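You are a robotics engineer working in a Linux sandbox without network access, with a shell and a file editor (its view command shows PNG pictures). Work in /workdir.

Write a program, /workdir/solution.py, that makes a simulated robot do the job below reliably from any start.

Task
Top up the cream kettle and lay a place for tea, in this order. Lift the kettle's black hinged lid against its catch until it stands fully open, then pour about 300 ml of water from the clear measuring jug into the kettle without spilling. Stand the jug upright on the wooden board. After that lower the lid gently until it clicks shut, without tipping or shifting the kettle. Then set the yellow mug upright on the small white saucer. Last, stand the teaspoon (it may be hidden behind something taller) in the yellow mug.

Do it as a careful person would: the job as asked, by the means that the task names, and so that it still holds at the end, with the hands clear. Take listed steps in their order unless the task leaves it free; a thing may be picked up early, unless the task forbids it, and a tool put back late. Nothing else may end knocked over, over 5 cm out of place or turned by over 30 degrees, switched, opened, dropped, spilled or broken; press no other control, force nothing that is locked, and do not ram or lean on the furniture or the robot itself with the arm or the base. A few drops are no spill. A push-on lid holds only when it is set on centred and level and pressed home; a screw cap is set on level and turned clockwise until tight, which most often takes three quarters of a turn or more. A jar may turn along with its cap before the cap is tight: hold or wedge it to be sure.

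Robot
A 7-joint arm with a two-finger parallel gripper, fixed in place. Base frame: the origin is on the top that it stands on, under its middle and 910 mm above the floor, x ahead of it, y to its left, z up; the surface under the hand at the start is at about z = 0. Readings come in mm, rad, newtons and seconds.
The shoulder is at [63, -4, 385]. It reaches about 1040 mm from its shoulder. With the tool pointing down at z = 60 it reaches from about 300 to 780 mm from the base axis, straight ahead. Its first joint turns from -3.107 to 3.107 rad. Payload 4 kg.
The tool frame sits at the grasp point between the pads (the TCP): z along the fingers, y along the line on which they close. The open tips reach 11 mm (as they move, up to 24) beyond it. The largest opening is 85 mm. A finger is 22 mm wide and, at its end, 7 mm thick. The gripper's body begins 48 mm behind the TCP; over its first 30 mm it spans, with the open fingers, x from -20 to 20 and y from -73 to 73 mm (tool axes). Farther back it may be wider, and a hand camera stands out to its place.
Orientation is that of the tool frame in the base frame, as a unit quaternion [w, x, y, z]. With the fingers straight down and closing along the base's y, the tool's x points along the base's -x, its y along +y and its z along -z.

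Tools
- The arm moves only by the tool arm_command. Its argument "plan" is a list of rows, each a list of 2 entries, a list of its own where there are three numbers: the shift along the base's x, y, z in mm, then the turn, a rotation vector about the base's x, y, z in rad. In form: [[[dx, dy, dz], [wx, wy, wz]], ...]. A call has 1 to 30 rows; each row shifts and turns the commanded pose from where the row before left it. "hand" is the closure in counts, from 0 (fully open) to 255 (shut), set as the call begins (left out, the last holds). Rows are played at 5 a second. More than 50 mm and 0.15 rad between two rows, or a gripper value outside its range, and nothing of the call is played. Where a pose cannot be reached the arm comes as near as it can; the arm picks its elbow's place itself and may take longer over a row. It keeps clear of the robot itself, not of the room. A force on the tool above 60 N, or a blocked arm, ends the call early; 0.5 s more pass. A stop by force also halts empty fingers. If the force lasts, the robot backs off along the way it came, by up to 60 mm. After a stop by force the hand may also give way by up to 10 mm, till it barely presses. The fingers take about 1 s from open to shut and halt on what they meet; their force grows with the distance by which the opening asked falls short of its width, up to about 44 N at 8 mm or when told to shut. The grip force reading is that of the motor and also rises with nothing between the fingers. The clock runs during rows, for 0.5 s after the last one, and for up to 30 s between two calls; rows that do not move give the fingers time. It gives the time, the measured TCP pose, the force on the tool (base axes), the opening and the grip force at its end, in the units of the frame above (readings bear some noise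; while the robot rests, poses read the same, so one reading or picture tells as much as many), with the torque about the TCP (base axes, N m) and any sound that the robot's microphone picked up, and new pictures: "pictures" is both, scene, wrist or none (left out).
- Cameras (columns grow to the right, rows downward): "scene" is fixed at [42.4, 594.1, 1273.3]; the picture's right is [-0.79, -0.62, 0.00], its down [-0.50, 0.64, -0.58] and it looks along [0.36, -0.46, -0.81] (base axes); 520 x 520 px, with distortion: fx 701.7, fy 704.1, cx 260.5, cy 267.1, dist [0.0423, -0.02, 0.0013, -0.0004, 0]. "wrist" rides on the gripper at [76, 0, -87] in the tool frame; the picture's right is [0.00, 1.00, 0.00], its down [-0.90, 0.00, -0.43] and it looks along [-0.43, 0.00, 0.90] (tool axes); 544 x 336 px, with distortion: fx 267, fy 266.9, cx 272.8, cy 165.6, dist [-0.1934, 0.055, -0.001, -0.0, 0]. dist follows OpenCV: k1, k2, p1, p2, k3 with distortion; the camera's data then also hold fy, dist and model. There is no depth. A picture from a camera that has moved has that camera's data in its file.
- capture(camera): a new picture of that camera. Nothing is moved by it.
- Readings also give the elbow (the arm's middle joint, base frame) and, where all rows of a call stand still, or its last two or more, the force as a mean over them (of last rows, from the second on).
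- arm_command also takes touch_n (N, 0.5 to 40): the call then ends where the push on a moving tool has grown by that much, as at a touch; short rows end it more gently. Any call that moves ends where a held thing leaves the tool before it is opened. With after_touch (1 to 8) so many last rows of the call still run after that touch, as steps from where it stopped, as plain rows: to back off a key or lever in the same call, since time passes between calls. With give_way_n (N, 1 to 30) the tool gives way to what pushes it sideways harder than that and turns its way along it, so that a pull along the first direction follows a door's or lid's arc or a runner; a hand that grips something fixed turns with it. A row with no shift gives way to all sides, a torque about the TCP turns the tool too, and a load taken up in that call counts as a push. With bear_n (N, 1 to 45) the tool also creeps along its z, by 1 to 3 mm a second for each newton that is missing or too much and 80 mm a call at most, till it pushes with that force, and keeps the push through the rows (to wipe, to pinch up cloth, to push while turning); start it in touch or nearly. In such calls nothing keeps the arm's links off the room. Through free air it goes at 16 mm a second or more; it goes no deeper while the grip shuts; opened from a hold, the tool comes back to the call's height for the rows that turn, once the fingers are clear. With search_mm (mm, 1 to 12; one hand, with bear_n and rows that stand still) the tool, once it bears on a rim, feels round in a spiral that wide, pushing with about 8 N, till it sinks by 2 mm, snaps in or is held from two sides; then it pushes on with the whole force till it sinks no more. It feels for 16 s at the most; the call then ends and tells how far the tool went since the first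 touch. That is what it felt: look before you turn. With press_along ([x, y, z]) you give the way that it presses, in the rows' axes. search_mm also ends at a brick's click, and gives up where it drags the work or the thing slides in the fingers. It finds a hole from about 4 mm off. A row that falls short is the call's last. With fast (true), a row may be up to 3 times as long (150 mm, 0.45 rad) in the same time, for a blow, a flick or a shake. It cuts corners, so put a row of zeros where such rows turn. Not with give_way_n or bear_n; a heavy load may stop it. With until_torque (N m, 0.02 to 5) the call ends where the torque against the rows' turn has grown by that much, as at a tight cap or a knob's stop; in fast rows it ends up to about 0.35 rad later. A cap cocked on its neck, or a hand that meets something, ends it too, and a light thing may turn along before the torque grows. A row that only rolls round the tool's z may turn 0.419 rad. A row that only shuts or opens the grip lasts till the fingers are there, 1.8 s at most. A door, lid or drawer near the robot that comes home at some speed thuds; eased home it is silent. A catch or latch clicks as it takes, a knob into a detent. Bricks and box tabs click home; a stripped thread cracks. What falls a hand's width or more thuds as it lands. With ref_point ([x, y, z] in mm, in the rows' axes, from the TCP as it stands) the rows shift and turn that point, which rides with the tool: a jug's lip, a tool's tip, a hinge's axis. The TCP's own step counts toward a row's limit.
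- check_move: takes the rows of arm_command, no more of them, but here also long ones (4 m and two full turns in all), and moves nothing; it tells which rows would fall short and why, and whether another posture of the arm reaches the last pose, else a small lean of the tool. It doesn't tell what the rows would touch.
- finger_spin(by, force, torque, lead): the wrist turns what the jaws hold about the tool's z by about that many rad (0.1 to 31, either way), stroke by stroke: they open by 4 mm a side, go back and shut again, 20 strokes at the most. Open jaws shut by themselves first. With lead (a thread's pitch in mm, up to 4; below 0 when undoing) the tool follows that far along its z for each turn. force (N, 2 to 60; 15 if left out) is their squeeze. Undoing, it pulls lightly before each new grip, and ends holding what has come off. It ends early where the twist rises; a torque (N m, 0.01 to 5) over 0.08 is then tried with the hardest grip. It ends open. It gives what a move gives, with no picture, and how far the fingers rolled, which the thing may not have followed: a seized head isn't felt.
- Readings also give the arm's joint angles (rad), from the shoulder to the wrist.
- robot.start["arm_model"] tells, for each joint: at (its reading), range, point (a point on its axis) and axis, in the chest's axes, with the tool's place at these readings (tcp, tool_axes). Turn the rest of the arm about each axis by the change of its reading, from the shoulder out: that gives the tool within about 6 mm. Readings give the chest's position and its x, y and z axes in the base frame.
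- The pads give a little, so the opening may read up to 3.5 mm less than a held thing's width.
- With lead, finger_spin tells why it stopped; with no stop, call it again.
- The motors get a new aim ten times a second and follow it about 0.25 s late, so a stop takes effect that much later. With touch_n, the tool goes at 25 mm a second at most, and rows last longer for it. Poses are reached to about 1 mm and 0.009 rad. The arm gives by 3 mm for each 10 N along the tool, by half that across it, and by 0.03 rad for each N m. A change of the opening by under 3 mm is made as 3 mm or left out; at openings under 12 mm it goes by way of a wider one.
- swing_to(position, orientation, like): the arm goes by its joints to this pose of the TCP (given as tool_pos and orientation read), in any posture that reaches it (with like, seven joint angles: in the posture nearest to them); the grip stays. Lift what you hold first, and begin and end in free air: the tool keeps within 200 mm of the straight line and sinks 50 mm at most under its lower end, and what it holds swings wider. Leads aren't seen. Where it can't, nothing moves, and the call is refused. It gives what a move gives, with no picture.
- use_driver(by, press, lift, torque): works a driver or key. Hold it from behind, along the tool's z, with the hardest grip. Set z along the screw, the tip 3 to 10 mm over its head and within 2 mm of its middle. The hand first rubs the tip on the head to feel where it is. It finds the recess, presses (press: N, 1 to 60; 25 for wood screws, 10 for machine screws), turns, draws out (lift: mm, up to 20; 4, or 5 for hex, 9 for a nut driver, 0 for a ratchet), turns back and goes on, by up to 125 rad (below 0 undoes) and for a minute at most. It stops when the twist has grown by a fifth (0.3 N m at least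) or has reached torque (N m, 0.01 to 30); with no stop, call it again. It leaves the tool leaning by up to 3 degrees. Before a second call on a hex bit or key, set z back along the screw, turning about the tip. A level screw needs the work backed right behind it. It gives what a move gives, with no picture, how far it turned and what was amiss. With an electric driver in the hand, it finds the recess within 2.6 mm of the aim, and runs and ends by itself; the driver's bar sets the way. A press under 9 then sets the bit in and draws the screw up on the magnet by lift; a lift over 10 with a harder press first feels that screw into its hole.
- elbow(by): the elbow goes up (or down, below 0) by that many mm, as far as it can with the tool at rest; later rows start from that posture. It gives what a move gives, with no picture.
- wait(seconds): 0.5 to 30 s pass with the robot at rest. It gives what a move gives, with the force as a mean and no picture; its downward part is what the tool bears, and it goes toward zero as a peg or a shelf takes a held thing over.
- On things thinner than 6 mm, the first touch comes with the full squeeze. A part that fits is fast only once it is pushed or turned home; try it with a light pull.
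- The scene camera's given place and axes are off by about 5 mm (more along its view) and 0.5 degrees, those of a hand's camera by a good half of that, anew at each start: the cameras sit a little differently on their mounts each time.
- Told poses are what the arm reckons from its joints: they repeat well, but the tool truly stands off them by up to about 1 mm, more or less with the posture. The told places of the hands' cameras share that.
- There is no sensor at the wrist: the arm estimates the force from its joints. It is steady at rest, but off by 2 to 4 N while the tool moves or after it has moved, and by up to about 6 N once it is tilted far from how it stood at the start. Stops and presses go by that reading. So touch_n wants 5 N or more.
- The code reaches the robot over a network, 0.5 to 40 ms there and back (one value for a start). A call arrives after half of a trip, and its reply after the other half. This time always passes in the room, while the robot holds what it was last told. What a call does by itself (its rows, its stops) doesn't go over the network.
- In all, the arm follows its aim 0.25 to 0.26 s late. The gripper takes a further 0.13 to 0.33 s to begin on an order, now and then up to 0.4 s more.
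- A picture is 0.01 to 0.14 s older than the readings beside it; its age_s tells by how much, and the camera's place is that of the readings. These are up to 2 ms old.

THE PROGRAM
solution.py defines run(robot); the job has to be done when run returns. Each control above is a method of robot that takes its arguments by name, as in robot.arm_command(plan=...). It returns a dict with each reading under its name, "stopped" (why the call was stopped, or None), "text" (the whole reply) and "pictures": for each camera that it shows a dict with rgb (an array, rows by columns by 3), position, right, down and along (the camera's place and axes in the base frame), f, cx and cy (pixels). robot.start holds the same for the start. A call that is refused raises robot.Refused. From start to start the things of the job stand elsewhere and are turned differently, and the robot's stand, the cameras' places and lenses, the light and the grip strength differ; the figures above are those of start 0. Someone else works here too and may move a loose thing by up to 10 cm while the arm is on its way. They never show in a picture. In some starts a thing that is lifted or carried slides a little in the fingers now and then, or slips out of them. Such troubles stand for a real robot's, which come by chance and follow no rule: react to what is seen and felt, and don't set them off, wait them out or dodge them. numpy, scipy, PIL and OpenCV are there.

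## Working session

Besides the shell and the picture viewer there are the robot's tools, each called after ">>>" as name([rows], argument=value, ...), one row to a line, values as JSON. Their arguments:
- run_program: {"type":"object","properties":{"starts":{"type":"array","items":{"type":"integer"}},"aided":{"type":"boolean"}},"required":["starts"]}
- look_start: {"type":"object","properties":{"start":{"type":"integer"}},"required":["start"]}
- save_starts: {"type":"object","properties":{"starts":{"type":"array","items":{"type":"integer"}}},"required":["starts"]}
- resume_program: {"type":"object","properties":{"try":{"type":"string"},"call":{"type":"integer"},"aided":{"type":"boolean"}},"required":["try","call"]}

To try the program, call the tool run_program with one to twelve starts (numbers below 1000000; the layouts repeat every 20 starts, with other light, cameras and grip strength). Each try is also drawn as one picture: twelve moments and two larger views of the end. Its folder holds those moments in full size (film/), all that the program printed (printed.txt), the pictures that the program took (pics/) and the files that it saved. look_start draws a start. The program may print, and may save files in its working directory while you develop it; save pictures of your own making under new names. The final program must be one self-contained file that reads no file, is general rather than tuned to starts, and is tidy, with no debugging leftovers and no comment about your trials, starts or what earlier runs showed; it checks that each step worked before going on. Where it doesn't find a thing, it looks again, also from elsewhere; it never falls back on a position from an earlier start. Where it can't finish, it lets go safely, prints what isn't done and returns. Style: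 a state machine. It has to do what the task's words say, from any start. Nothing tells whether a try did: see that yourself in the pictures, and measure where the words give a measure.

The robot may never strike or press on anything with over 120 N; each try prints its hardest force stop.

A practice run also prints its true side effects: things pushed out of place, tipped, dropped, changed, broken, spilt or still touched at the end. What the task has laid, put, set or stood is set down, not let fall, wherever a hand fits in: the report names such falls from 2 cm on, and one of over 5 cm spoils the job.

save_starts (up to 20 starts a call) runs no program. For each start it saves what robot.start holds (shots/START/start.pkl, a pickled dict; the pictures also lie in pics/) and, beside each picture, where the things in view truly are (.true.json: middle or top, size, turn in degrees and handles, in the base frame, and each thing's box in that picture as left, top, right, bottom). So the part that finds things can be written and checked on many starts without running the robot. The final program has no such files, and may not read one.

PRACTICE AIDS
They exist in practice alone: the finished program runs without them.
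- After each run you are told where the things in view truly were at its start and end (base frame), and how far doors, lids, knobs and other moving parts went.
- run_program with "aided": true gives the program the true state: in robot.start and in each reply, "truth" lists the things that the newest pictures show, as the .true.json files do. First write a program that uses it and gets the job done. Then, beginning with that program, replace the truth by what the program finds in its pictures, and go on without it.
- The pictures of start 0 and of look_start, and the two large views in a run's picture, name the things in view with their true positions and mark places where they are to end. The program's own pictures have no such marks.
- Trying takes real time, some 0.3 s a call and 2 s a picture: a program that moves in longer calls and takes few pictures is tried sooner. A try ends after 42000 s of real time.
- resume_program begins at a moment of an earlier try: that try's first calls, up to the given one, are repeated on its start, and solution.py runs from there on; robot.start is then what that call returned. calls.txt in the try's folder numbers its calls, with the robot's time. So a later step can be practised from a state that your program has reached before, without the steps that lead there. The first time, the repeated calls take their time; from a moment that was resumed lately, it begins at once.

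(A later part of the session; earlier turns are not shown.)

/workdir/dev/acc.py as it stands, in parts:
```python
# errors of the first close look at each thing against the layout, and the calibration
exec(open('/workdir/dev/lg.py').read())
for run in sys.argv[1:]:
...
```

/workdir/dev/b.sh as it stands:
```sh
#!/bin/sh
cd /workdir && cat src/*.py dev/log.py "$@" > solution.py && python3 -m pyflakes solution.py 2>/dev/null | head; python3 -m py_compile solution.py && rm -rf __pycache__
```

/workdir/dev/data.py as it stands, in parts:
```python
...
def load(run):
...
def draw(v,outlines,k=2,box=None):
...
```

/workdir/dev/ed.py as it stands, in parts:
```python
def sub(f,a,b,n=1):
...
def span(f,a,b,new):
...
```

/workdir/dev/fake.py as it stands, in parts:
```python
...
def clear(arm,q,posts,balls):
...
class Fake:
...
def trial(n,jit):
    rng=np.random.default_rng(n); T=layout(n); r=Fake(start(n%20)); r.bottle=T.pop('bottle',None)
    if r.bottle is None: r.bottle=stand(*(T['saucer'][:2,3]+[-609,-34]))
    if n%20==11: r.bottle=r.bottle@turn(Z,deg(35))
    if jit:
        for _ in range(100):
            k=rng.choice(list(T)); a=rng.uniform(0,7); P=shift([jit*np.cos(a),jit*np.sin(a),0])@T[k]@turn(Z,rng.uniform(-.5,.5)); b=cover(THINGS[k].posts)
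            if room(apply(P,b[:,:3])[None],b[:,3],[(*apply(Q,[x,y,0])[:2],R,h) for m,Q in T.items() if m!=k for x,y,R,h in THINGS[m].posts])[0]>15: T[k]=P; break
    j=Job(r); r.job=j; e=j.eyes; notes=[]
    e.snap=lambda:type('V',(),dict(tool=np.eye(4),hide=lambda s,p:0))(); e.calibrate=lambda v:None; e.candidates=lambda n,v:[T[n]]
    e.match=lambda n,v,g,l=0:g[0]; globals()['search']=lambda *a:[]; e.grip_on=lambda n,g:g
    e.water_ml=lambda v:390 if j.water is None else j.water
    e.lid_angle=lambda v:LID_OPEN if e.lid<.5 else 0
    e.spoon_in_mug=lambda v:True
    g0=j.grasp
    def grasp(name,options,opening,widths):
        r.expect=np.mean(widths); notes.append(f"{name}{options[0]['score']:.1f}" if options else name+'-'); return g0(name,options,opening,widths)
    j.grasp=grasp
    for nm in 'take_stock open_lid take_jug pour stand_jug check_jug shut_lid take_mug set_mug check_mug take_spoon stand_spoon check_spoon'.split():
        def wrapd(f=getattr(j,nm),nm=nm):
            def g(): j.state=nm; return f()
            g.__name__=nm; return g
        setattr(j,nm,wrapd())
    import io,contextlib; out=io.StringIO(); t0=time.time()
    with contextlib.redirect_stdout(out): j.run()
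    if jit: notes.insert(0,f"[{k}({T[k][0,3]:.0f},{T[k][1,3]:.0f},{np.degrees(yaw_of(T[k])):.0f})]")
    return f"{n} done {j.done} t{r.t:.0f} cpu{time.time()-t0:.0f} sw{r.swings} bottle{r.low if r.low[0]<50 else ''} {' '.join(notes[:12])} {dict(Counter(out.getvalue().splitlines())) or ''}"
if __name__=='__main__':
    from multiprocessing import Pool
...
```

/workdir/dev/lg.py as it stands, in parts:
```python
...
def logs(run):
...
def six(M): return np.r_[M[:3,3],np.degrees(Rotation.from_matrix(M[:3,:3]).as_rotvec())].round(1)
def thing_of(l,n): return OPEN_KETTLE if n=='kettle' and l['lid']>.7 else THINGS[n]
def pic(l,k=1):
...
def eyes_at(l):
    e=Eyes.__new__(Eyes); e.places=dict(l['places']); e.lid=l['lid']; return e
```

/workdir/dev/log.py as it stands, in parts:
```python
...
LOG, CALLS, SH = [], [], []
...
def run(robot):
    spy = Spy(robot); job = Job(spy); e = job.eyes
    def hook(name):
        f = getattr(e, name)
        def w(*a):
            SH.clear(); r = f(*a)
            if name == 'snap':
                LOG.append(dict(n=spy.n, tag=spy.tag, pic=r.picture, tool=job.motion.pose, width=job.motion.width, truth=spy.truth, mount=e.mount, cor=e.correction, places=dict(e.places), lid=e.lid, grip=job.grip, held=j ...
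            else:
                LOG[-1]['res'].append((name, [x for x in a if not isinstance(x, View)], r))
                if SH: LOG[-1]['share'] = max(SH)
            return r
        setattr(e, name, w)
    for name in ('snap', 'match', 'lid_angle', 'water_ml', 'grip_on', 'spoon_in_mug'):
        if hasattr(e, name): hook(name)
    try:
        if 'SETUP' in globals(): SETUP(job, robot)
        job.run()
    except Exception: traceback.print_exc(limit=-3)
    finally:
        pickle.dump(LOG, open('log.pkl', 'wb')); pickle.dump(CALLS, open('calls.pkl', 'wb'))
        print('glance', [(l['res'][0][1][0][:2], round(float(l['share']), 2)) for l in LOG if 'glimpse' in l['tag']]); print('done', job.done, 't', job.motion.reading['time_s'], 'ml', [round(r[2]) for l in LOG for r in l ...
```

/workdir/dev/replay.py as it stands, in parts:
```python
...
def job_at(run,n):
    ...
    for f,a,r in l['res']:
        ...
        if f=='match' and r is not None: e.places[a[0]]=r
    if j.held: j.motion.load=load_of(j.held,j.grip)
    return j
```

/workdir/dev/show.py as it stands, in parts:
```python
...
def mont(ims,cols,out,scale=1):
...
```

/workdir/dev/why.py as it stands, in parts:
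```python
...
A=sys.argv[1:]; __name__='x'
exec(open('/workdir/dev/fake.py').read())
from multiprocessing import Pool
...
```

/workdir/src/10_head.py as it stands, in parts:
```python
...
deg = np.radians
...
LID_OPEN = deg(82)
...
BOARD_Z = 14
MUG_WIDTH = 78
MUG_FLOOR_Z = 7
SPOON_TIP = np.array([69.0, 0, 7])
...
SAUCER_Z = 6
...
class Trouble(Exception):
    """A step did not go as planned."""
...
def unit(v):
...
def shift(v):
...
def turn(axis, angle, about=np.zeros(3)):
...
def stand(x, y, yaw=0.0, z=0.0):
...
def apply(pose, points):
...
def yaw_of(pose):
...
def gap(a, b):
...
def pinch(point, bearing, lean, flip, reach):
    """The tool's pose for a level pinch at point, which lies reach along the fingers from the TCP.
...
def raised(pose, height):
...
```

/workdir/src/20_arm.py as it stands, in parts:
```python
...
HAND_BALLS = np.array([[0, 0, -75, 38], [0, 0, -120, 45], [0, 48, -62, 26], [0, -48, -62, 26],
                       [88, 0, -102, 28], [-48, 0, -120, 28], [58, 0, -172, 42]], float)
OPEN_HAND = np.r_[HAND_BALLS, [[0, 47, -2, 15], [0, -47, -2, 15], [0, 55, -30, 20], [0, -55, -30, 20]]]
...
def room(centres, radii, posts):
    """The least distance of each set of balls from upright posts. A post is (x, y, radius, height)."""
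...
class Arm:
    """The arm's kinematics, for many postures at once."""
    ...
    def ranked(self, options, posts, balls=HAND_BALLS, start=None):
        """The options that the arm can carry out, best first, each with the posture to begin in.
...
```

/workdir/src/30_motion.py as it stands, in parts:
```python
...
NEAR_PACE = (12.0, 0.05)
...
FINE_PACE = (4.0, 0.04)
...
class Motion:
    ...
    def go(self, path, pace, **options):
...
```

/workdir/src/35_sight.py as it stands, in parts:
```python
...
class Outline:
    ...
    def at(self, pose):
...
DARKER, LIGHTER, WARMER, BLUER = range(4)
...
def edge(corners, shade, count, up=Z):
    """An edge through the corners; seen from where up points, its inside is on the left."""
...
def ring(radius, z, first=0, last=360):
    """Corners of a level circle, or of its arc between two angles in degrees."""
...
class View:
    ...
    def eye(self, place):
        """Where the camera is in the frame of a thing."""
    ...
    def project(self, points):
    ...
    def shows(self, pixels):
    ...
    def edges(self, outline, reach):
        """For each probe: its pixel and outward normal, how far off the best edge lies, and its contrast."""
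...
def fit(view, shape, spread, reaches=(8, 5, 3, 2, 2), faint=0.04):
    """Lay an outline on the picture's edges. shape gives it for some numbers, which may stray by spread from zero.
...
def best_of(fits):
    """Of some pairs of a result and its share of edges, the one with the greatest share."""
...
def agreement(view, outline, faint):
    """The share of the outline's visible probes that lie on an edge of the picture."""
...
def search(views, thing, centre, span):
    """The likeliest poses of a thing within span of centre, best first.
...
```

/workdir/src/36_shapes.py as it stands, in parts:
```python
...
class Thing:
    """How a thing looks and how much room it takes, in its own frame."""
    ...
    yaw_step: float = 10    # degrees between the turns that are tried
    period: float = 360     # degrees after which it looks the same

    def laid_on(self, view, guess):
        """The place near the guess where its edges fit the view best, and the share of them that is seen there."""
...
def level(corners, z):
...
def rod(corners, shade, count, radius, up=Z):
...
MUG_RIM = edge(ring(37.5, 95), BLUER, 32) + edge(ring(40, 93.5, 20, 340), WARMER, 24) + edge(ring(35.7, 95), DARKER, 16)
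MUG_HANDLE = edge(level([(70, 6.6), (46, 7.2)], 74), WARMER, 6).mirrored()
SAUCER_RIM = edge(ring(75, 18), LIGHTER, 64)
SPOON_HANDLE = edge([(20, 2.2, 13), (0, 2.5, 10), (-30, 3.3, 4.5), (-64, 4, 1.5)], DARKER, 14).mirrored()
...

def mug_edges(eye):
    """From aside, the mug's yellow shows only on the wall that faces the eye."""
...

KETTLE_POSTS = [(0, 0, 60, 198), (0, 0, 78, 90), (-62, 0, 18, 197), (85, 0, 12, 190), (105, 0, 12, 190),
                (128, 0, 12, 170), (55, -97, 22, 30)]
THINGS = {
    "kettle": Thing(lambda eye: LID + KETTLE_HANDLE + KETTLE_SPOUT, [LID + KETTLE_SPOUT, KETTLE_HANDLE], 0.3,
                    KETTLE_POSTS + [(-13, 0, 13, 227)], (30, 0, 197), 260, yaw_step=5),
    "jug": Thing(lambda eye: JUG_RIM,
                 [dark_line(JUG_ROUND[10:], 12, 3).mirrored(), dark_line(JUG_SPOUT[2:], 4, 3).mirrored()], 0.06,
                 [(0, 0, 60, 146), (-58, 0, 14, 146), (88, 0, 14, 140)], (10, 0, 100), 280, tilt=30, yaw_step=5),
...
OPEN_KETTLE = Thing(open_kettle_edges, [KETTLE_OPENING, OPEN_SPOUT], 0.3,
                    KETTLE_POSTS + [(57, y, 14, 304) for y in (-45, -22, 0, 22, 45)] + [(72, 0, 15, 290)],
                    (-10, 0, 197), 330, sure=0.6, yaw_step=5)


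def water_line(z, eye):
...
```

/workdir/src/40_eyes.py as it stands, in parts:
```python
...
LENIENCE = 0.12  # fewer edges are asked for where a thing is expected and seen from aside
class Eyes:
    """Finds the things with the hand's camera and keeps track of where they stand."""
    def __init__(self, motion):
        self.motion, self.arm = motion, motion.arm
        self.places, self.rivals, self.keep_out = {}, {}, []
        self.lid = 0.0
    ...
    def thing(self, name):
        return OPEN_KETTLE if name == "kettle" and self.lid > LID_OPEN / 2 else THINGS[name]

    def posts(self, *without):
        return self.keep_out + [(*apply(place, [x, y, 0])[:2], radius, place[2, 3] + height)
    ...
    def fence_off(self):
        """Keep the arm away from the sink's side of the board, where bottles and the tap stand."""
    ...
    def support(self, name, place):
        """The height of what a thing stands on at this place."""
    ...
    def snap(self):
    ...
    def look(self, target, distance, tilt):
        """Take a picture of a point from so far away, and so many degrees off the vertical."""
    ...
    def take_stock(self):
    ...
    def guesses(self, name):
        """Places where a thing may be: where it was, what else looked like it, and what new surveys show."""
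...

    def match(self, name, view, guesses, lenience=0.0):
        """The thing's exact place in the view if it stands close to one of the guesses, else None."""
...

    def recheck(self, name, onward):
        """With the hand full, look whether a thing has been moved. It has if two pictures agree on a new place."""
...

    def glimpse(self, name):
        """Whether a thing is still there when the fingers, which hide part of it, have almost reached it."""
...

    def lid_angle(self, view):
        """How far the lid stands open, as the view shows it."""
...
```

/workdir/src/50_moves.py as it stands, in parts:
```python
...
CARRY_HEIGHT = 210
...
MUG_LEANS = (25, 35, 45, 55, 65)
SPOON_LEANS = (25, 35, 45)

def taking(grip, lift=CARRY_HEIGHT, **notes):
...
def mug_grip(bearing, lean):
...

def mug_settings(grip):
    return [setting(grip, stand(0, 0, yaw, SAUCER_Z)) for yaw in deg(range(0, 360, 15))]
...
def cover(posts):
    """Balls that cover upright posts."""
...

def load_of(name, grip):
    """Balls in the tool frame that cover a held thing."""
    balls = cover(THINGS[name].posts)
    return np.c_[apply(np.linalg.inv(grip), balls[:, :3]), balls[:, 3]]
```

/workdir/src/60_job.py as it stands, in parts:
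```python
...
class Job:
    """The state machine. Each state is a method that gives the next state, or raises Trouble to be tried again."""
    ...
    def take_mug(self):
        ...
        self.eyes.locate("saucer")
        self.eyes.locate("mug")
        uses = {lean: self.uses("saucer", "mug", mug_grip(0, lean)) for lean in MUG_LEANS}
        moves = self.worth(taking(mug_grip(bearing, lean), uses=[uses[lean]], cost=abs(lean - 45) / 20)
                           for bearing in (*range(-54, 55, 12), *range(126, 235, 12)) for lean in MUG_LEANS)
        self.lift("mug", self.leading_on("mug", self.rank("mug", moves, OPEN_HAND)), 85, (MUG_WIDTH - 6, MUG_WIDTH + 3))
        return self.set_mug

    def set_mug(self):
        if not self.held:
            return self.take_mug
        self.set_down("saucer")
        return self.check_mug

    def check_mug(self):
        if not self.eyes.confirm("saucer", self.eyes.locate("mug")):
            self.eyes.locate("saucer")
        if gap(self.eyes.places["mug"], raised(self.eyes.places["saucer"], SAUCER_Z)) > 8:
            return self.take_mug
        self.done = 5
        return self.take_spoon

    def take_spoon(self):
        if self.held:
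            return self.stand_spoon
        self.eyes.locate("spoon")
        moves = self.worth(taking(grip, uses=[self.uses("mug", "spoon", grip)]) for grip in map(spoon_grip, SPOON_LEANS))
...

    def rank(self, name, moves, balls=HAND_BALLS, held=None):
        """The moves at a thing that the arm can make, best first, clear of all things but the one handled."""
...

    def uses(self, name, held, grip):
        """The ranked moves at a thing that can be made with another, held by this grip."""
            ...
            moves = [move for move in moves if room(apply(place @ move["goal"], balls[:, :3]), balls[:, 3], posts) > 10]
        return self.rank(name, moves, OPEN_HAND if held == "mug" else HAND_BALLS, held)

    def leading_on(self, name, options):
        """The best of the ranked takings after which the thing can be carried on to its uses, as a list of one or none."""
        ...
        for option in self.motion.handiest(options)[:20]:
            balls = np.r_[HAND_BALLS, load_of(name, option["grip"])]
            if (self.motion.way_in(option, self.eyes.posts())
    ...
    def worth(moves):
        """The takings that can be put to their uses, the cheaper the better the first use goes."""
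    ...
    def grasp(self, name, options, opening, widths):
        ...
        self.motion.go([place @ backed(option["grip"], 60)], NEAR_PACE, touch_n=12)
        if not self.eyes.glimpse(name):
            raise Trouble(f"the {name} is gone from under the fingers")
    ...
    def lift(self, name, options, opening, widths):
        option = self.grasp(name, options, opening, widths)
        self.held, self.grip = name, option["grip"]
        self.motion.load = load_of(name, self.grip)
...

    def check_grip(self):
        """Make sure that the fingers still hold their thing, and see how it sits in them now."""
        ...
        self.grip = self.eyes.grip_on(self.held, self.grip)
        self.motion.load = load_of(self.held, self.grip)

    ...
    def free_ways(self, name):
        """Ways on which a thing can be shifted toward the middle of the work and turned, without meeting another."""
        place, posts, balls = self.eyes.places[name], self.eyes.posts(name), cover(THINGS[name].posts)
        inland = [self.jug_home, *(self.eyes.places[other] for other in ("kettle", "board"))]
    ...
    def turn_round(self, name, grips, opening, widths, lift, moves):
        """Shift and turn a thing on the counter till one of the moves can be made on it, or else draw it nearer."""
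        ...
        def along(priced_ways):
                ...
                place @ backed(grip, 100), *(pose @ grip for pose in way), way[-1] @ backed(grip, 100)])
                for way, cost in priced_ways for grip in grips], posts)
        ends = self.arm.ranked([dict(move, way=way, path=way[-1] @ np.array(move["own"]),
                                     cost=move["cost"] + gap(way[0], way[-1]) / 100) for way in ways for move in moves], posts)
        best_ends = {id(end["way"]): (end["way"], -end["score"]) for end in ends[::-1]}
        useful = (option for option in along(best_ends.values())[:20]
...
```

View /workdir/view/a.png

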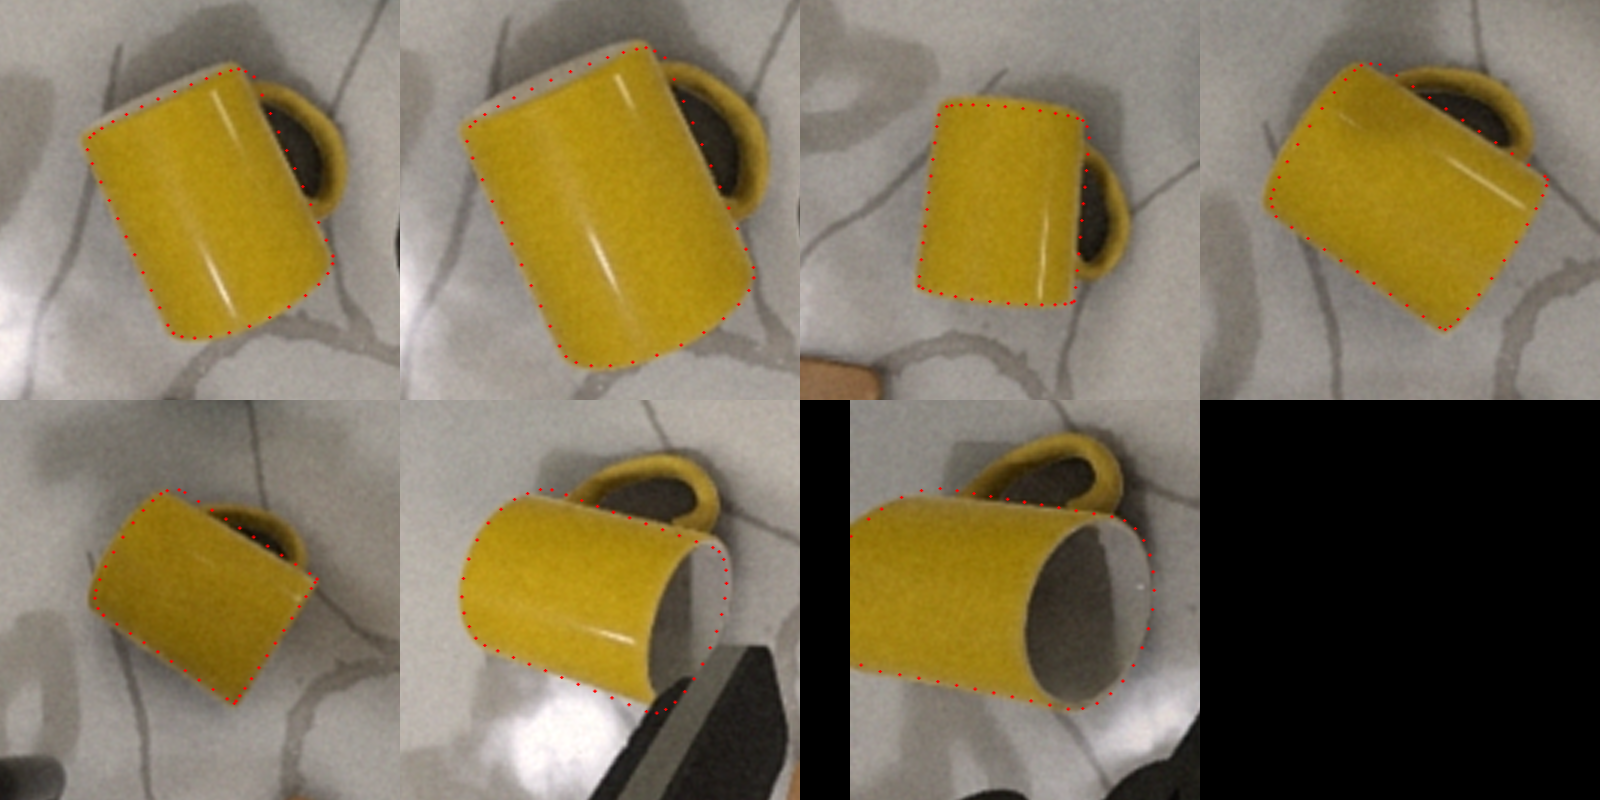

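```bash
cd /workdir && export OMP_NUM_THREADS=1 OPENBLAS_NUM_THREADS=1; cat > /tmp/fm3.py <<'E'
exec(open('/workdir/dev/lg.py').read())
L={l['n']:l for l in logs('020_start59')}
def lying(side): return shift([-47.5,0,39])@turn(X,side*deg(63))@turn(Y,np.pi/2)
ims=[]
EAR=[(49,0,84.5),(57,0,84),(66,0,80),(74,0,70),(77,0,57),(73,0,44),(66,0,33),(57,0,22),(49,0,15)]
for n in (154,157,160,208,214,199,221):
    v=L[n]['view']; g=stand(584,-263,np.pi); eye=apply(np.linalg.inv(lying(1)),v.eye(g))
    def o(c):
        b,half=np.degrees(np.arctan2(eye[1],eye[0])),np.degrees(np.arccos(39/np.hypot(*eye[:2])))
        foot,top=ring(35.8+c[3],2+c[4],b-half,b+half),ring(37.5+c[5],93,b+half,b-half)
        return edge([*foot,*top,foot[0]],WARMER,48,unit(eye-47*Z)).at(g@stand(*c[:2],deg(c[2]))@lying(1))
    x,q=fit(v,lambda c:o(np.r_[c[:3],0,0,0,0]),[5,5,8],faint=.05)
    x2,q2=fit(v,lambda c:o(np.r_[x,0,0,0]+c),[5,5,8,2,2,2],faint=.05)
    M=g@stand(*x[:2],deg(x[2]))@lying(1); h=edge(EAR,WARMER,20,Y).at(M)
    print(n,x.round(1),round(q,2),x2.round(1),round(q2,2),agreement(v,h,.05),v.edges(h,4)[2].round(0).astype(int).tolist())
    c=(v.project(np.array([583.,-262,39]))*3).astype(int)
    im=np.pad(draw(v,[o(np.r_[x,0,0,0,0]),h],3),((200,200),(200,200),(0,0))); ims.append(im[c[1]:c[1]+400,c[0]:c[0]+400])
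mont(ims,4,'view/a.png')
E
python3 /tmp/fm3.py
```

```text
154 [-3.1 -0.1  0.8] 0.75 [ 2.8  0.1  0.3 -0.4 -2.7  0.4] 1.0 0.45 [2, 3, 2, 2, 2, 2, 2, 2, 2, 1, 2, 1, 1, 1, 1, 1, 1, 0, 0, -1]
157 [-2.7 -0.3  0.6] 0.73 [ 3.   0.3  0.6 -0.3 -2.8  0.9] 0.98 0.45 [3, 3, 3, 3, 3, 3, 2, 3, 2, 2, 2, 1, 1, 1, 1, 1, 1, 1, -1, -1]
160 [ 1.  -1.2  0.7] 1.0 [ 0.2 -0.1 -0.2 -0.1 -1.  -0.5] 0.98 0.75 [0, 0, 1, 0, 0, 1, 1, 1, 1, 1, 2, 2, 2, 2, 2, 1, 1, 1, 1, 1]
208 [0.2 0.8 0.5] 0.98 [ 0.2 -0.  -0.1  0.3 -1.4 -0.3] 0.98 0.4 [0, 0, 0, 0, 1, 1, 1, 2, 1, 2, 2, 3, 2, 3, 3, 3, 3, 2, 2, 1]
214 [-0.5  0.8  0.5] 1.0 [ 0.2 -0.2 -0.2 -0.4 -0.9 -0.7] 1.0 0.85 [1, 0, 0, 0, 0, 0, 0, 1, 1, 1, 1, 2, 1, 1, 1, 1, 1, 1, 1, 1]
199 [-1.   0.3  0.5] 0.95 [-0.3 -0.  -0.2 -0.   0.4  0.2] 0.93 0.45 [1, 0, 0, -1, 0, 0, 0, 0, 1, 2, 2, 2, 2, 3, 3, 3, 3, 2, 2, 2]
221 [-1.5  0.5  1.2] 0.9 [ 0.1  0.1 -0.3  0.4  0.2  0.1] 0.9 0.55 [2, 1, 1, 0, 0, 0, -1, 0, 1, 1, 2, 2, 2, 3, 3, -1, 0, 3, 3, 2]
```

```bash
cd /workdir && export OMP_NUM_THREADS=1 OPENBLAS_NUM_THREADS=1; cat > /tmp/e5.py <<'E'
exec(open('dev/ed.py').read())
sub('H','MUG_WIDTH = 78\n','MUG_WIDTHS = (72, 81)\n')
sub('S','''    period: float = 360     # degrees after which it looks the same
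''','''    period: float = 360     # degrees after which it looks the same
    lie: np.ndarray = None  # if it has fallen over, how its upright frame lies in this one
''')
sub('S','''SAUCER_RIM =''','''MUG_EAR = edge([(x, 0, z) for x, z in ((49, 85), (57, 85), (67, 81), (75.5, 70.5), (78.7, 57), (75, 43), (68, 31.5), (50, 14))],
               WARMER, 20, Y)
SAUCER_RIM =''')
span('S','def mug_edges(eye):','KETTLE_POSTS =','''def near_side(eye, radius, z):
    """The part of a ring on the mug's wall that faces the eye."""
    bearing, half = np.degrees([np.arctan2(eye[1], eye[0]), np.arccos(39 / max(np.hypot(*eye[:2]), 45))])
    return ring(radius, z, bearing - half, bearing + half)


def mug_edges(eye):
    """From aside, the mug's yellow shows only on the wall that faces the eye."""
    if np.hypot(*eye[:2]) < 60:
        return MUG_RIM + MUG_HANDLE
    bearing, foot, top = np.degrees(np.arctan2(eye[1], eye[0])), near_side(eye, 35.8, 3.4), near_side(eye, 39.4, 88)
    return (edge(ring(37.5, 95, bearing - 100, bearing + 100), BLUER, 32) + edge([top[0], *foot, top[-1]], WARMER, 40, unit(eye))
            + rod([(56, 0, 79), (65, 0, 76), (72, 0, 65), (72, 0, 50)], WARMER, 5, 6.5, Y))


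def fallen_mug(side):
    """The mug lying on its wall, with x toward its mouth and its handle on the left (side 1) or on the right (-1)."""
    lie = shift([-47.5, 0, 39]) @ turn(X, side * deg(63)) @ turn(Y, np.pi / 2)

    def outline(eye):
        eye = apply(np.linalg.inv(lie), eye)
        foot, top = near_side(eye, 35.6, 0.5), near_side(eye, 37.5, 93)
        return (edge([*foot, *top[::-1], foot[0]], WARMER, 48, unit(eye - 47 * Z)) + MUG_EAR).at(lie)
    body = edge(level([(47, 37), (-47, 37), (-47, -37), (47, -37), (47, 37)], 45), WARMER, 32)
    return Thing(outline, [body, MUG_EAR.at(lie)], 0.25, [(20, 0, 42, 78), (-20, 0, 42, 78), (5, 50 * side, 24, 26)],
                 (0, 0, 39), 260, sure=0.65, yaw_step=6, lie=lie)


''')
sub('S','''                    (-10, 0, 197), 330, sure=0.6, yaw_step=5)
''','''                    (-10, 0, 197), 330, sure=0.6, yaw_step=5)
FALLEN = {"mug": [fallen_mug(1), fallen_mug(-1)]}
''')
sub('E','''self.places, self.rivals, self.keep_out = {}, {}, []''','''self.places, self.rivals, self.fallen, self.keep_out = {}, {}, {}, []''')
sub('E','''        return OPEN_KETTLE if name == "kettle" and self.lid > LID_OPEN / 2 else THINGS[name]
''','''        """A thing in the form that it has at present."""
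        return OPEN_KETTLE if name == "kettle" and self.lid > LID_OPEN / 2 else self.fallen.get(name, THINGS[name])
''')
span('E','''    def match(self, name''','''    def recheck''','''    def fitted(self, name, thing, view, guess):
        """The place close to the guess where a form of a thing fits the view best, and the share of its edges seen there."""
        starts = [stand(*guess[:2, 3], yaw_of(guess) + twist, self.support(name, guess)) for twist in deg([0, 7, -7])]
        return best_of(thing.laid_on(view, start) for start in starts)

    def match(self, name, view, guesses, lenience=0.0):
        """The thing's exact place in the view if it stands close to one of the guesses, else None."""
        thing, best, most = self.thing(name), None, self.thing(name).sure - lenience
        for guess in guesses:
            place, share = self.fitted(name, thing, view, guess)
            if share > most:
                best, most = place, share + 0.05
        return best

    def spot(self, name, view, guess):
        """The thing's exact place if the view shows it anywhere around the guess, upright or else fallen over."""
        self.fallen.pop(name, None)
        best, most = self.match(name, view, [guess] + search([view], self.thing(name), guess[:3, 3], 150)), 0
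        for form in FALLEN.get(name, []) if best is None else []:
            for start in search([view], form, guess[:3, 3], 200):
                place, share = self.fitted(name, form, view, start)
                if share > max(most, form.sure):
                    best, most, self.fallen[name] = place, share, form
        return best

    def locate(self, name):
        """Look at a thing from close by and note its place; gives the view."""
        for guess in self.guesses(name):
            for farther, tilt in ((1, 0), (1, 0), (1.5, 12)):
                thing = self.thing(name)
                view = self.look(apply(guess, thing.middle), farther * thing.distance, thing.tilt + tilt)
                place = self.spot(name, view, guess)
                if place is not None and gap(place, guess) < 40:
                    self.places[name] = place
                    return view
                guess = guess if place is None else place
        raise Trouble(f"the {name} was not found")

''')
span('E','''    def glimpse''','''    def lid_angle''','''    def gone(self, name):
        """Whether a thing has left its place, as seen when the fingers have almost reached it and may hide much of it."""
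        view, place = self.snap(), self.places[name]
        in_sight = view.shows(view.project(apply(place, self.thing(name).outline(view.eye(place)).probes[:, 0])))
        return in_sight.mean() > 0.4 and self.match(name, view, [place], 2.5 * LENIENCE) is None

''')
sub('J','if not self.eyes.glimpse(name):','if self.eyes.gone(name):')
sub('dev/log.py',"""[(l['res'][0][1][0][:2], round(float(l['share']), 2)) for l in LOG if 'glimpse' in l['tag']]""","""[(l['res'][0][1][0][:2], round(float(l['share']), 2)) for l in LOG if 'gone' in l['tag'] and l['res']]""")
sub('dev/log.py',"lid=e.lid,","lid=e.lid, fallen={k: FALLEN[k].index(v) if 0 else int(v is FALLEN[k][1]) for k, v in e.fallen.items()},")
sub('M','''def mug_settings(grip):''','''def fallen_mug_pushes():
    """Pinches round the middle of the lying mug, above its handle, by which it can be turned."""
    return [pinch([0, 0, 46], 0, deg(lean), flip, 0) for lean in (0, 20, -20) for flip in (0, 1)]


def mug_settings(grip):''')
sub('M','''def load_of(name, grip):
    """Balls in the tool frame that cover a held thing."""
    balls = cover(THINGS[name].posts)
''','''def hand_for(name):
    """Balls that cover the hand as it takes or leaves a thing."""
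    return OPEN_HAND if name == "mug" else HAND_BALLS


def load_of(thing, grip):
    """Balls in the tool frame that cover a held thing."""
    balls = cover(thing.posts)
''')
sub('M','''def fallen_mug_pushes''','''def fallen_mug_grip(lean):
    """A pinch of the lying mug that leans toward its mouth, so that it slants down on the mug once that is upright."""
    return pinch([28, 0, 47], 0, deg(lean), 1, 0)


def fallen_mug_pushes''')
sub('M','''SPOON_LEANS =''','''FALLEN_MUG_LEANS = (20, 30, 40)
SPOON_LEANS =''')
span('J','''        self.eyes.locate("mug")
        uses = {lean''','''    def set_mug''','''        self.eyes.locate("mug")
        if "mug" in self.eyes.fallen:
            return self.take_fallen_mug
        uses = {lean: self.uses("saucer", "mug", mug_grip(0, lean)) for lean in MUG_LEANS}
        moves = self.worth(taking(mug_grip(bearing, lean), uses=[uses[lean]], cost=abs(lean - 45) / 20)
                           for bearing in (*range(-54, 55, 12), *range(126, 235, 12)) for lean in MUG_LEANS)
        self.lift("mug", self.leading_on("mug", self.rank("mug", moves)), 85, MUG_WIDTHS)
        return self.set_mug

    def take_fallen_mug(self):
        if self.held:
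            return self.set_mug
        self.eyes.locate("mug")
        if "mug" not in self.eyes.fallen:
            return self.take_mug
        moves = self.worth(taking(grip, uses=[self.uses("saucer", "mug", self.eyes.righted("mug", grip))])
                           for grip in map(fallen_mug_grip, FALLEN_MUG_LEANS))
        options = self.leading_on("mug", self.rank("mug", moves))
        if not options:
            self.turn_round("mug", fallen_mug_pushes(), 85, MUG_WIDTHS, 12, moves)
            return self.take_fallen_mug
        self.lift("mug", options, 85, MUG_WIDTHS)
        return self.set_mug

''')
sub('E','''    def posts(self, *without):''','''    def righted(self, name, grip):
        """A grip on a thing that may have fallen over, in the frame that the thing has when it is upright."""
        return np.linalg.inv(self.fallen[name].lie) @ grip if name in self.fallen else grip

    def posts(self, *without):''')
sub('J','''        if gap(self.eyes.places["mug"], raised(self.eyes.places["saucer"], SAUCER_Z)) > 8:''','''        if "mug" in self.eyes.fallen or gap(self.eyes.places["mug"], raised(self.eyes.places["saucer"], SAUCER_Z)) > 8:''')
span('J','''    def rank(self''','''    def uses(''','''    def rank(self, name, moves, held=None):
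        """The moves at a thing that the arm can make, best first, clear of all things but the one handled."""
        options = [dict(move, path=self.eyes.places[name] @ np.array(move["own"])) for move in moves]
        return self.arm.ranked(options, self.eyes.posts(held or name), hand_for(held or name))

''')
sub('J','return self.rank(name, moves, OPEN_HAND if held == "mug" else HAND_BALLS, held)','return self.rank(name, moves, held)')
sub('J','load_of(name, option["grip"])]','load_of(self.eyes.thing(name), option["grip"])]')
span('J','''        self.held, self.grip = name, option["grip"]''','''    def check_grip''','''        self.held, self.grip, self.origin = name, self.eyes.righted(name, option["grip"]), self.eyes.places.pop(name)
        self.eyes.fallen.pop(name, None)
        self.motion.load = load_of(THINGS[name], self.grip)
        self.motion.go([raised(self.origin @ option["grip"], 12)], FINE_PACE)
        self.motion.go([raised(self.origin @ option["grip"], CARRY_HEIGHT)], NEAR_PACE)

''')
sub('J','load_of(self.held, self.grip)','load_of(THINGS[self.held], self.grip)')
sub('J','self.eyes.posts(name), cover(THINGS[name].posts)','self.eyes.posts(name), cover(self.eyes.thing(name).posts)')
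sub('J','for way, cost in priced_ways for grip in grips], posts)','for way, cost in priced_ways for grip in grips], posts, hand_for(name))')
sub('J','''cost=move["cost"] + gap(way[0], way[-1]) / 100) for way in ways for move in moves], posts)''','''cost=move["cost"] + gap(way[0], way[-1]) / 100) for way in ways for move in moves],
                               posts, hand_for(name))''')
sub('dev/lg.py',"e.lid=l['lid']; return e","e.lid=l['lid']; e.fallen={k:FALLEN[k][v] for k,v in l.get('fallen',{}).items()}; return e")
sub('dev/lg.py',"else THINGS[n]","else FALLEN[n][l['fallen'][n]] if n in l.get('fallen',{}) else THINGS[n]")
sub('dev/replay.py',"load_of(j.held,","load_of(THINGS[j.held],")
sub('dev/fake.py',"e.spoon_in_mug=lambda v:True","e.spoon_in_mug=lambda v:True; e.gone=lambda n:False")
E
python3 /tmp/e5.py; cat > /tmp/fm4.py <<'E'
exec(open('/workdir/dev/lg.py').read())
L={l['n']:l for l in logs('020_start59')}
for n in (154,157,160,183,196,199,205,208,214,221,227):
    l=L[n]; v=l['view']; e=eyes_at(l); t=time.time(); p=e.spot('mug',v,stand(667,-261,1)); t=time.time()-t
    r=[[round(float(e.fitted('mug',f,v,s)[1]),2) for s in search([v],f,np.array([667.,-261,0]),200)] for f in [THINGS['mug']]+FALLEN['mug']]
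    print(n,p is not None and (p[:3,3].round(1),round(np.degrees(yaw_of(p)),1)),e.fallen and e.fallen['mug'] is FALLEN['mug'][0],r,round(t,1))
# false positives on upright mugs
best=[]
for run in sys.argv[1:]:
    for l in logs(run):
        if 'locate:mug' in l['tag']:
            e=eyes_at(l); g=l['places']['mug']
            best.append(max([0]+[round(float(e.fitted('mug',f,l['view'],s)[1]),2) for f in FALLEN['mug'] for s in search([l['view']],f,g[:3,3],200)]))
print(sorted(best)[-10:],len(best))
E
python3 /tmp/fm4.py 019_start44 019_start46 019_start48 018_start52 018_start40 020_start53 020_start57
```

```text
154 (array([ 584.5, -263.1,    0. ]), np.float64(-178.8)) True [[0.34, 0.23, 0.17], [1.0, 0.28, 0.26], [0.47, 0.41, 0.27]] 0.6
157 (array([ 583. , -263.4,    0. ]), np.float64(-178.0)) True [[0.29, 0.24, 0.13], [0.85, 0.27, 0.15], [0.44, 0.32, 0.26]] 0.6
160 (array([ 582.8, -261.8,    0. ]), np.float64(-178.9)) True [[0.32, 0.15, 0.15], [0.99, 0.29, 0.15], [0.66, 0.24, 0.13]] 0.7
183 (array([ 586. , -263.3,    0. ]), np.float64(-178.7)) True [[0.37, 0.29, 0.2], [0.99, 0.16, 0.31], [0.74, 0.31, 0.22]] 0.5
196 (array([ 585.6, -262.5,    0. ]), np.float64(-179.8)) True [[0.26, 0.16, 0.07], [0.91, 0.13, 0.24], [0.56, 0.31, 0.12]] 0.6
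199 (array([ 585.3, -263.3,    0. ]), np.float64(-179.0)) True [[0.32, 0.25, 0.29], [0.92, 0.2, 0.13], [0.44, 0.6, 0.15]] 0.5
205 (array([ 586.3, -263.9,    0. ]), np.float64(-179.6)) True [[0.04, 0.36, 0.23], [0.95, 0.25, 0.2], [0.46, 0.19, 0.24]] 0.6
208 (array([ 583.9, -263.8,    0. ]), np.float64(-178.8)) True [[0.27, 0.1, 0.15], [0.99, 0.15, 0.19], [0.66, 0.32, 0.18]] 0.7
214 (array([ 584.2, -264. ,    0. ]), np.float64(-179.3)) True [[0.23, 0.01, 0.11], [1.0, 0.16, 0.18], [0.56, 0.22, 0.16]] 0.5
221 (array([ 585.5, -263.3,    0. ]), np.float64(-178.7)) True [[0.2, 0.3, 0.29], [0.8, 0.13], [0.56]] 0.4
227 (array([ 585.8, -263.2,    0. ]), np.float64(-178.9)) True [[0.24, 0.23, 0.18], [0.96, 0.29, 0.21], [0.5, 0.21, 0.34]] 0.5
[0.35, 0.37, 0.38, 0.38, 0.38, 0.38, 0.44, 0.44, 0.46, 0.51] 34
```

```bash
cd /workdir && export OMP_NUM_THREADS=1 OPENBLAS_NUM_THREADS=1; cat > dev/fall.py <<'E'
# planning check for a fallen mug: fall.py FIRST LAST
src=open('/workdir/dev/fake.py').read().split("if __name__")[0]
src=src.replace("    import io,contextlib;","""    if 1:
        Job.take_stock(j); j.jug_home=T['jug']; e.places['jug']=T['board']@stand(0,0,rng.uniform(0,7),14); form=FALLEN['mug'][n//20%2]; b=cover(form.posts)
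        for _ in range(200):
            a=rng.uniform(0,7); P=stand(*(T['mug'][:2,3]+rng.uniform(50,90)*np.array([np.cos(a),np.sin(a)])),a+rng.uniform(-.6,.6))
            if room(apply(P,b[:,:3])[None],b[:,3],e.posts('mug'))[0]>3: break
        e.places['mug']=P; notes.append(f"({P[0,3]:.0f},{P[1,3]:.0f},{np.degrees(yaw_of(P)):.0f})"); fell=[1]
        def spot(name,v,g):
            if name=='mug' and fell: e.fallen['mug']=form
            return g
        e.spot=spot; j.take_stock=j.take_mug; l0=j.lift
        def lift(*a): l0(*a); fell.clear()
        j.lift=lift
        def fin(): return None
        j.take_spoon=fin; r.t=0
    import io,contextlib;""")
exec(src)
from multiprocessing import Pool
with Pool() as p:
    for l in p.starmap(trial,[(n,0) for n in range(int(sys.argv[1]),int(sys.argv[2]))]): print(l[:260])
E
nproc; time python3 dev/fall.py 0 40
```

```text
1multiprocessing.pool.RemoteTraceback: 
"""
Traceback (most recent call last):
  File "<string>", line 56, in trial
  File "<string>", line 42, in take_stock
  File "<string>", line 98, in take_stock
  File "<string>", line 77, in survey
  File "<string>", line 64, in look
  File "<string>", line 56, in view_from
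  File "<string>", line 152, in reach
  File "<string>", line 166, in travel
  File "<string>", line 78, in go
  File "<string>", line 72, in glide
  File "<string>", line 47, in command
  File "<string>", line 24, in arm_command
AttributeError: 'Job' object has no attribute 'state'
"""

The above exception was the direct cause of the following exception:

Traceback (most recent call last):
  File "/workdir/dev/fall.py", line 21, in <module>
    for l in p.starmap(trial,[(n,0) for n in range(int(sys.argv[1]),int(sys.argv[2]))]): print(l[:260])
             ~~~~~~~~~^^^^^^^^^^^^^^^^^^^^^^^^^^^^^^^^^^^^^^^^^^^^^^^^^^^^^^^^^^^^^^^^^
AttributeError: 'Job' object has no attribute 'state'

real	0m2.322s
user	0m2.214s
sys	0m0.198s
```

```bash
cd /workdir && export OMP_NUM_THREADS=1 OPENBLAS_NUM_THREADS=1; sed -i 's/        Job.take_stock(j);/        j.take_stock();/' dev/fall.py; time python3 dev/fall.py 0 40
```

```text
0 done 0 t57 cpu5 sw0 bottle (601,-181,75) mug- mug- mug- mug- mug- mug- mug- mug- {"take_fallen_mug: it is out of the arm's reach": 8, 'Not done: open the lid, pour the water, stand the jug on the board, shut the lid, set the mug on the saucer, stand the spoo
1 done 5 t93 cpu5 sw2 bottle (666,-158,148) mug11.0 mug5.6 
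2 done 5 t103 cpu7 sw3 bottle (695,-196,92) mug11.2 mug6.9 
3 done 5 t101 cpu4 sw1 bottle (651,-286,101) mug11.5 mug7.6 
4 done 5 t85 cpu4 sw3 bottle (594,-284,176) mug- mug- mug3.9 {"take_fallen_mug: it is out of the arm's reach": 2}
5 done 5 t100 cpu5 sw1 bottle (724,-245,-103) mug11.1 mug7.5 
6 done 5 t71 cpu3 sw3 bottle (638,-141,129) mug8.0 
7 done 5 t103 cpu4 sw1 bottle (589,-191,86) mug10.2 mug7.1 
8 done 5 t101 cpu6 sw3 bottle (693,-234,148) mug11.2 mug5.5 
9 done 5 t101 cpu4 sw3 bottle (631,-177,161) mug10.5 mug6.1 
10 done 5 t86 cpu4 sw2 bottle (597,-243,-141) mug9.9 mug6.2 
11 done 5 t78 cpu3 sw4 bottle (712,93,168) mug7.1 
12 done 5 t107 cpu10 sw4 bottle (649,-207,152) mug- mug- mug9.2 mug5.8 {"take_fallen_mug: it is out of the arm's reach": 2}
13 done 5 t105 cpu4 sw1 bottle(19, 'set_mug', array([ 347., -174.,  265.]), array([-0.4, -0.5, -0.8])) (618,-230,170) mug10.1 mug6.8 
14 done 5 t104 cpu7 sw2 bottle (612,-238,170) mug10.9 mug5.0 
15 done 5 t76 cpu3 sw4 bottle (576,-236,-116) mug6.5 
16 done 5 t100 cpu5 sw2 bottle (686,-185,162) mug11.5 mug6.6 
17 done 0 t47 cpu4 sw0 bottle (750,-156,55) mug- mug- mug- mug- mug- mug- mug- mug- {"take_fallen_mug: it is out of the arm's reach": 8, 'Not done: open the lid, pour the water, stand the jug on the board, shut the lid, set the mug on the saucer, stand the spo
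18 done 5 t81 cpu3 sw2 bottle (673,-206,-101) mug6.8 
19 done 5 t100 cpu4 sw2 bottle (725,-249,-19) mug11.4 mug7.5 
20 done 5 t97 cpu3 sw1 bottle (681,-185,32) mug10.7 mug7.7 
21 done 5 t76 cpu3 sw3 bottle (669,-283,-145) mug6.4 
22 done 5 t117 cpu5 sw3 bottle (746,-215,90) mug11.3 mug5.4 
23 done 5 t98 cpu4 sw1 bottle (645,-421,-129) mug11.6 mug7.7 
24 done 5 t68 cpu3 sw2 bottle (624,-299,-108) mug6.3 
25 done 0 t67 cpu8 sw0 bottle (771,-225,-63) mug-4.2 mug- mug- mug- mug- mug- mug- mug- {"take_fallen_mug: it is out of the arm's reach": 7, 'Not done: open the lid, pour the water, stand the jug on the board, shut the lid, set the mug on the saucer, stand the
26 done 5 t94 cpu5 sw3 bottle (682,-132,109) mug12.0 mug7.0 
27 done 5 t71 cpu3 sw1 bottle (600,-219,114) mug5.3 
28 done 5 t121 cpu6 sw3 bottle (820,-269,-37) mug-4.8 mug9.7 mug6.0 
29 done 5 t111 cpu4 sw3 bottle (617,-192,-173) mug10.1 mug6.0 
30 done 5 t100 cpu4 sw2 bottle (705,-280,-58) mug10.8 mug7.0 
31 done 5 t98 cpu5 sw3 bottle (850,153,25) mug10.4 mug6.6 
32 done 5 t66 cpu3 sw3 bottle (652,-295,-143) mug6.0 
33 done 5 t92 cpu4 sw1 bottle (642,-300,-149) mug11.8 mug7.5 
34 done 5 t93 cpu6 sw1 bottle (735,-293,0) mug10.2 mug5.4 
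35 done 5 t100 cpu4 sw4 bottle (651,-162,36) mug10.8 mug7.3 
36 done 5 t122 cpu10 sw2 bottle (659,-162,153) mug- mug- mug9.5 mug6.0 {"take_fallen_mug: it is out of the arm's reach": 2}
37 done 5 t100 cpu4 sw1 bottle (714,-274,-81) mug11.9 mug7.3 
38 done 5 t105 cpu4 sw1 bottle (704,-135,37) mug10.2 mug7.7 
39 done 5 t105 cpu4 sw2 bottle (621,-294,-157) mug11.3 mug7.2 
real	2m9.292s
user	3m46.657s
sys	0m0.283s
```

```bash
cd /workdir && ls dev; cat dev/b.sh; grep -l SETUP dev/*; sed -n 140,152p runs/020_start59/calls.txt | cut -c1-150
```

```text
acc.py
b.sh
ba.py
base0.py
c1.py
cal.py
calls.py
data.py
e1.py
e2.py
e3.py
e4.py
ed.py
ehead.py
ends.py
err.py
fake.py
fall.py
gauge.py
geo.py
kin0.py
lg.py
log.py
mont.py
mont2.py
off.py
p1.py
pour.py
regrip.py
rematch.py
replay.py
res.py
show.py
summ.py
t.py
weigh.py
why.py
wl.py
x1.py
x2.py
#!/bin/sh
cd /workdir && cat src/*.py dev/log.py "$@" > solution.py && python3 -m pyflakes solution.py 2>/dev/null | head; python3 -m py_compile solution.py && rm -rf __pycache__
dev/log.py
dev/x1.py
dev/x2.py
140 274.6 s capture
141 277.6 s arm_command
142 279.1 s arm_command
143 280.3 s arm_command
144 282.4 s arm_command
145 283.9 s wait
146 286.2 s arm_command
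147 288.6 s arm_command
148 289.7 s arm_command
149 289.9 s check_move
150 295.2 s arm_command
151 295.2 s capture
152 295.6 s check_move
```

```bash
cd /workdir && cat dev/x2.py; python3 -m pyflakes --version; cat > dev/x3.py <<'E'
def SETUP(job, robot):
    L = pickle.load(open('/workdir/runs/020_start59/log.pkl', 'rb')); l = [x for x in L if x['n'] < 141][-1]; e = job.eyes
    e.correction = L[-1]['cor']; f = [x for x in L if 'open_lid' in x['tag']][0]
    e.places = dict(f['places']); e.fence_off(); job.jug_home = f['places']['jug']; e.places = dict(l['places']); job.done = 4
    job.take_stock = job.take_mug
E
```

```text
def SETUP(job,robot):
    m,e=job.motion,job.eyes
    def truth():
        e.snap(); T={t['name']:t for t in LOG[-1]['truth']}; k=T.get('kettle',{})
        return k.get('centre'),k.get('yaw'),k.get('tilt'),{q:v for q,v in T.get('kettle lid',{}).items() if q not in('centre','box','size','name','handles')}
    def main():
        e.take_stock()
        for method in ('plain','relief','give'):
          for goal in (LID_OPEN,0):
            try:
                e.locate('kettle'); print(method,truth()[:2])
                option=m.reach(job.rank("kettle", lid_moves(e.lid, goal)), e.posts())
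                K=e.match('kettle',e.snap(),[e.places['kettle']]); K=e.places['kettle'] if K is None or e.lid else K
                job.opening=50; m.open_to(50); m.go([K@backed(option['grip'],70),K@option['grip']],NEAR_PACE,touch_n=12)
                F0=np.array(m.reading['ft_force']); m.open_to(0); out=[(np.array(m.reading['ft_force'])-F0).round().astype(int).tolist()]
                A=deg([0,10,20,30,40,50,60,70,77,83] if goal else [82,70,60,50,40,30,20,10,4,2,1,0,-1,-2,-3])
                for a,b in zip(A,A[1:]):
                    F=np.array(m.reading['ft_force'])-F0; t=unit(K[:3,:3]@np.cross(Y,apply(lid_turn(a),KNOB)-LID_PIVOT)); F-=t*(F@t)
                    d=0.2*F if method=='relief' else 0*F
                    path=[shift(d)@K@lid_turn(s)@np.linalg.inv(K)@m.pose for s in np.linspace(0,b-a,3)[1:]]
                    m.heard=''; st=m.glide(path,FINE_PACE if b>deg(5) else TOUCH_PACE,**(dict(give_way_n=3) if method=='give' else {}))
                    out.append((round(np.degrees(b)),*(np.array(m.reading['ft_force'])-F0).round().astype(int).tolist(),*([l[:40] for l in m.heard.split('\n') if 'heard' in l]),*([st[:30]] if st else [])))
                    if st or ('click' in m.heard and not goal): break
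                m.command([STILL]*3); print(str(out).replace(', ',','),'still',(np.array(m.reading['ft_force'])-F0).round(),m.width)
                job.release(); print('   ',round(np.degrees(e.lid_angle(e.snap())),1),truth()); e.lid=goal
            except Trouble as t: print(t); job.release()
    job.run=main
python3.13: No module named pyflakes
```

```bash
cd /workdir && cat >> dev/x3.py <<'E'
_init = Eyes.__init__
def _i(s, motion):
    if 'wrist' not in motion.reading.get('pictures', {}):
        motion.reading = dict(motion.reading, pictures=motion.robot.r.capture(camera='wrist')['pictures'])
    _init(s, motion)
Eyes.__init__ = _i
_ai = Arm.__init__
Arm.__init__ = lambda s, st: _ai(s, st if 'arm_model' in st else pickle.load(open('/workdir/shots/19/start.pkl', 'rb')))
E
ls shots | head -30; sh dev/b.sh dev/x3.py
```

```text
0
1
10
11
12
13
14
15
16
17
18
19
2
3
4
5
6
7
8
9
```

>>> resume_program(try="020_start59", call=148)

```text
start 59: the program ran to its end; ended at 535 s after 120 calls; force stops 0; side effects: dish brush tipped; dish brush was pushed out of place; picture: runs/021_start59/film.png
truly, at the start (base frame, mm): kettle lid middle [594.0, -20.0, 199.0], turned to -0.0 degrees (shut 0.0, open 82.0); measuring jug middle [380.0, 176.0, 73.0], turned 21.0 degrees; kettle middle [593.0, -48.0, 98.0], turned -92.0 degrees; board top [395.0, -79.0, 14.0], turned -90.0 degrees; mug middle [657.0, -278.0, 48.0], turned -117.0 degrees; saucer top [900.0, -188.0, 6.0], turned 179.0 degrees; teaspoon middle [664.0, 235.0, 7.0], turned 13.0 degrees; mug yellow top [665.0, -262.0, 7.0], turned -117.0 degrees
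truly, at the end (base frame, mm): kettle lid middle [595.0, -22.0, 199.0], turned to -0.0 degrees (shut 0.0, open 82.0); measuring jug middle [394.0, -21.0, 87.0], turned 33.0 degrees; kettle middle [594.0, -50.0, 98.0], turned -91.0 degrees; board top [395.0, -79.0, 14.0], turned -90.0 degrees; mug middle [917.0, -179.0, 54.0], turned 15.0 degrees; saucer top [900.0, -188.0, 6.0], turned 179.0 degrees; teaspoon middle [917.0, -177.0, 75.0], turned -159.0 degrees; mug yellow top [899.0, -183.0, 13.0], turned 15.0 degrees; saucer middle [900.0, -188.0, 10.0], turned 179.0 degrees; cereal bowl middle [850.0, -360.0, 34.0], turned 0.0 degrees; kettle base middle [912.0, 20.0, 12.0], turned 0.0 degrees; dish rack middle [1200.0, -260.0, 63.0], turned 0.0 degrees; ramekin middle [665.0, -430.0, 23.0], turned 0.0 degrees; kettle base cord middle [956.0, 196.0, 6.0]; kettle switch middle [497.0, -72.0, 22.0], turned to 0.0 degrees (shut 0.0, open 14.0)
truly, parts that move: kettle lid turns from 0 (shut) to 82 (open) degrees: -0 at the start, -0 to 82 on the way, -0 at the end; kettle switch turns from 0 (shut) to 14 (open) degrees: -0 at the start, -0 to -0 on the way, 0 at the end
take_spoon: the spoon is gone from under the fingers
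glance [('mu', 0.69), ('mu', 0.49), ('sp', 0.79), ('sp', 0.06), ('sp', 0.81)]
done 6 t 534.6 ml [] lid []
```

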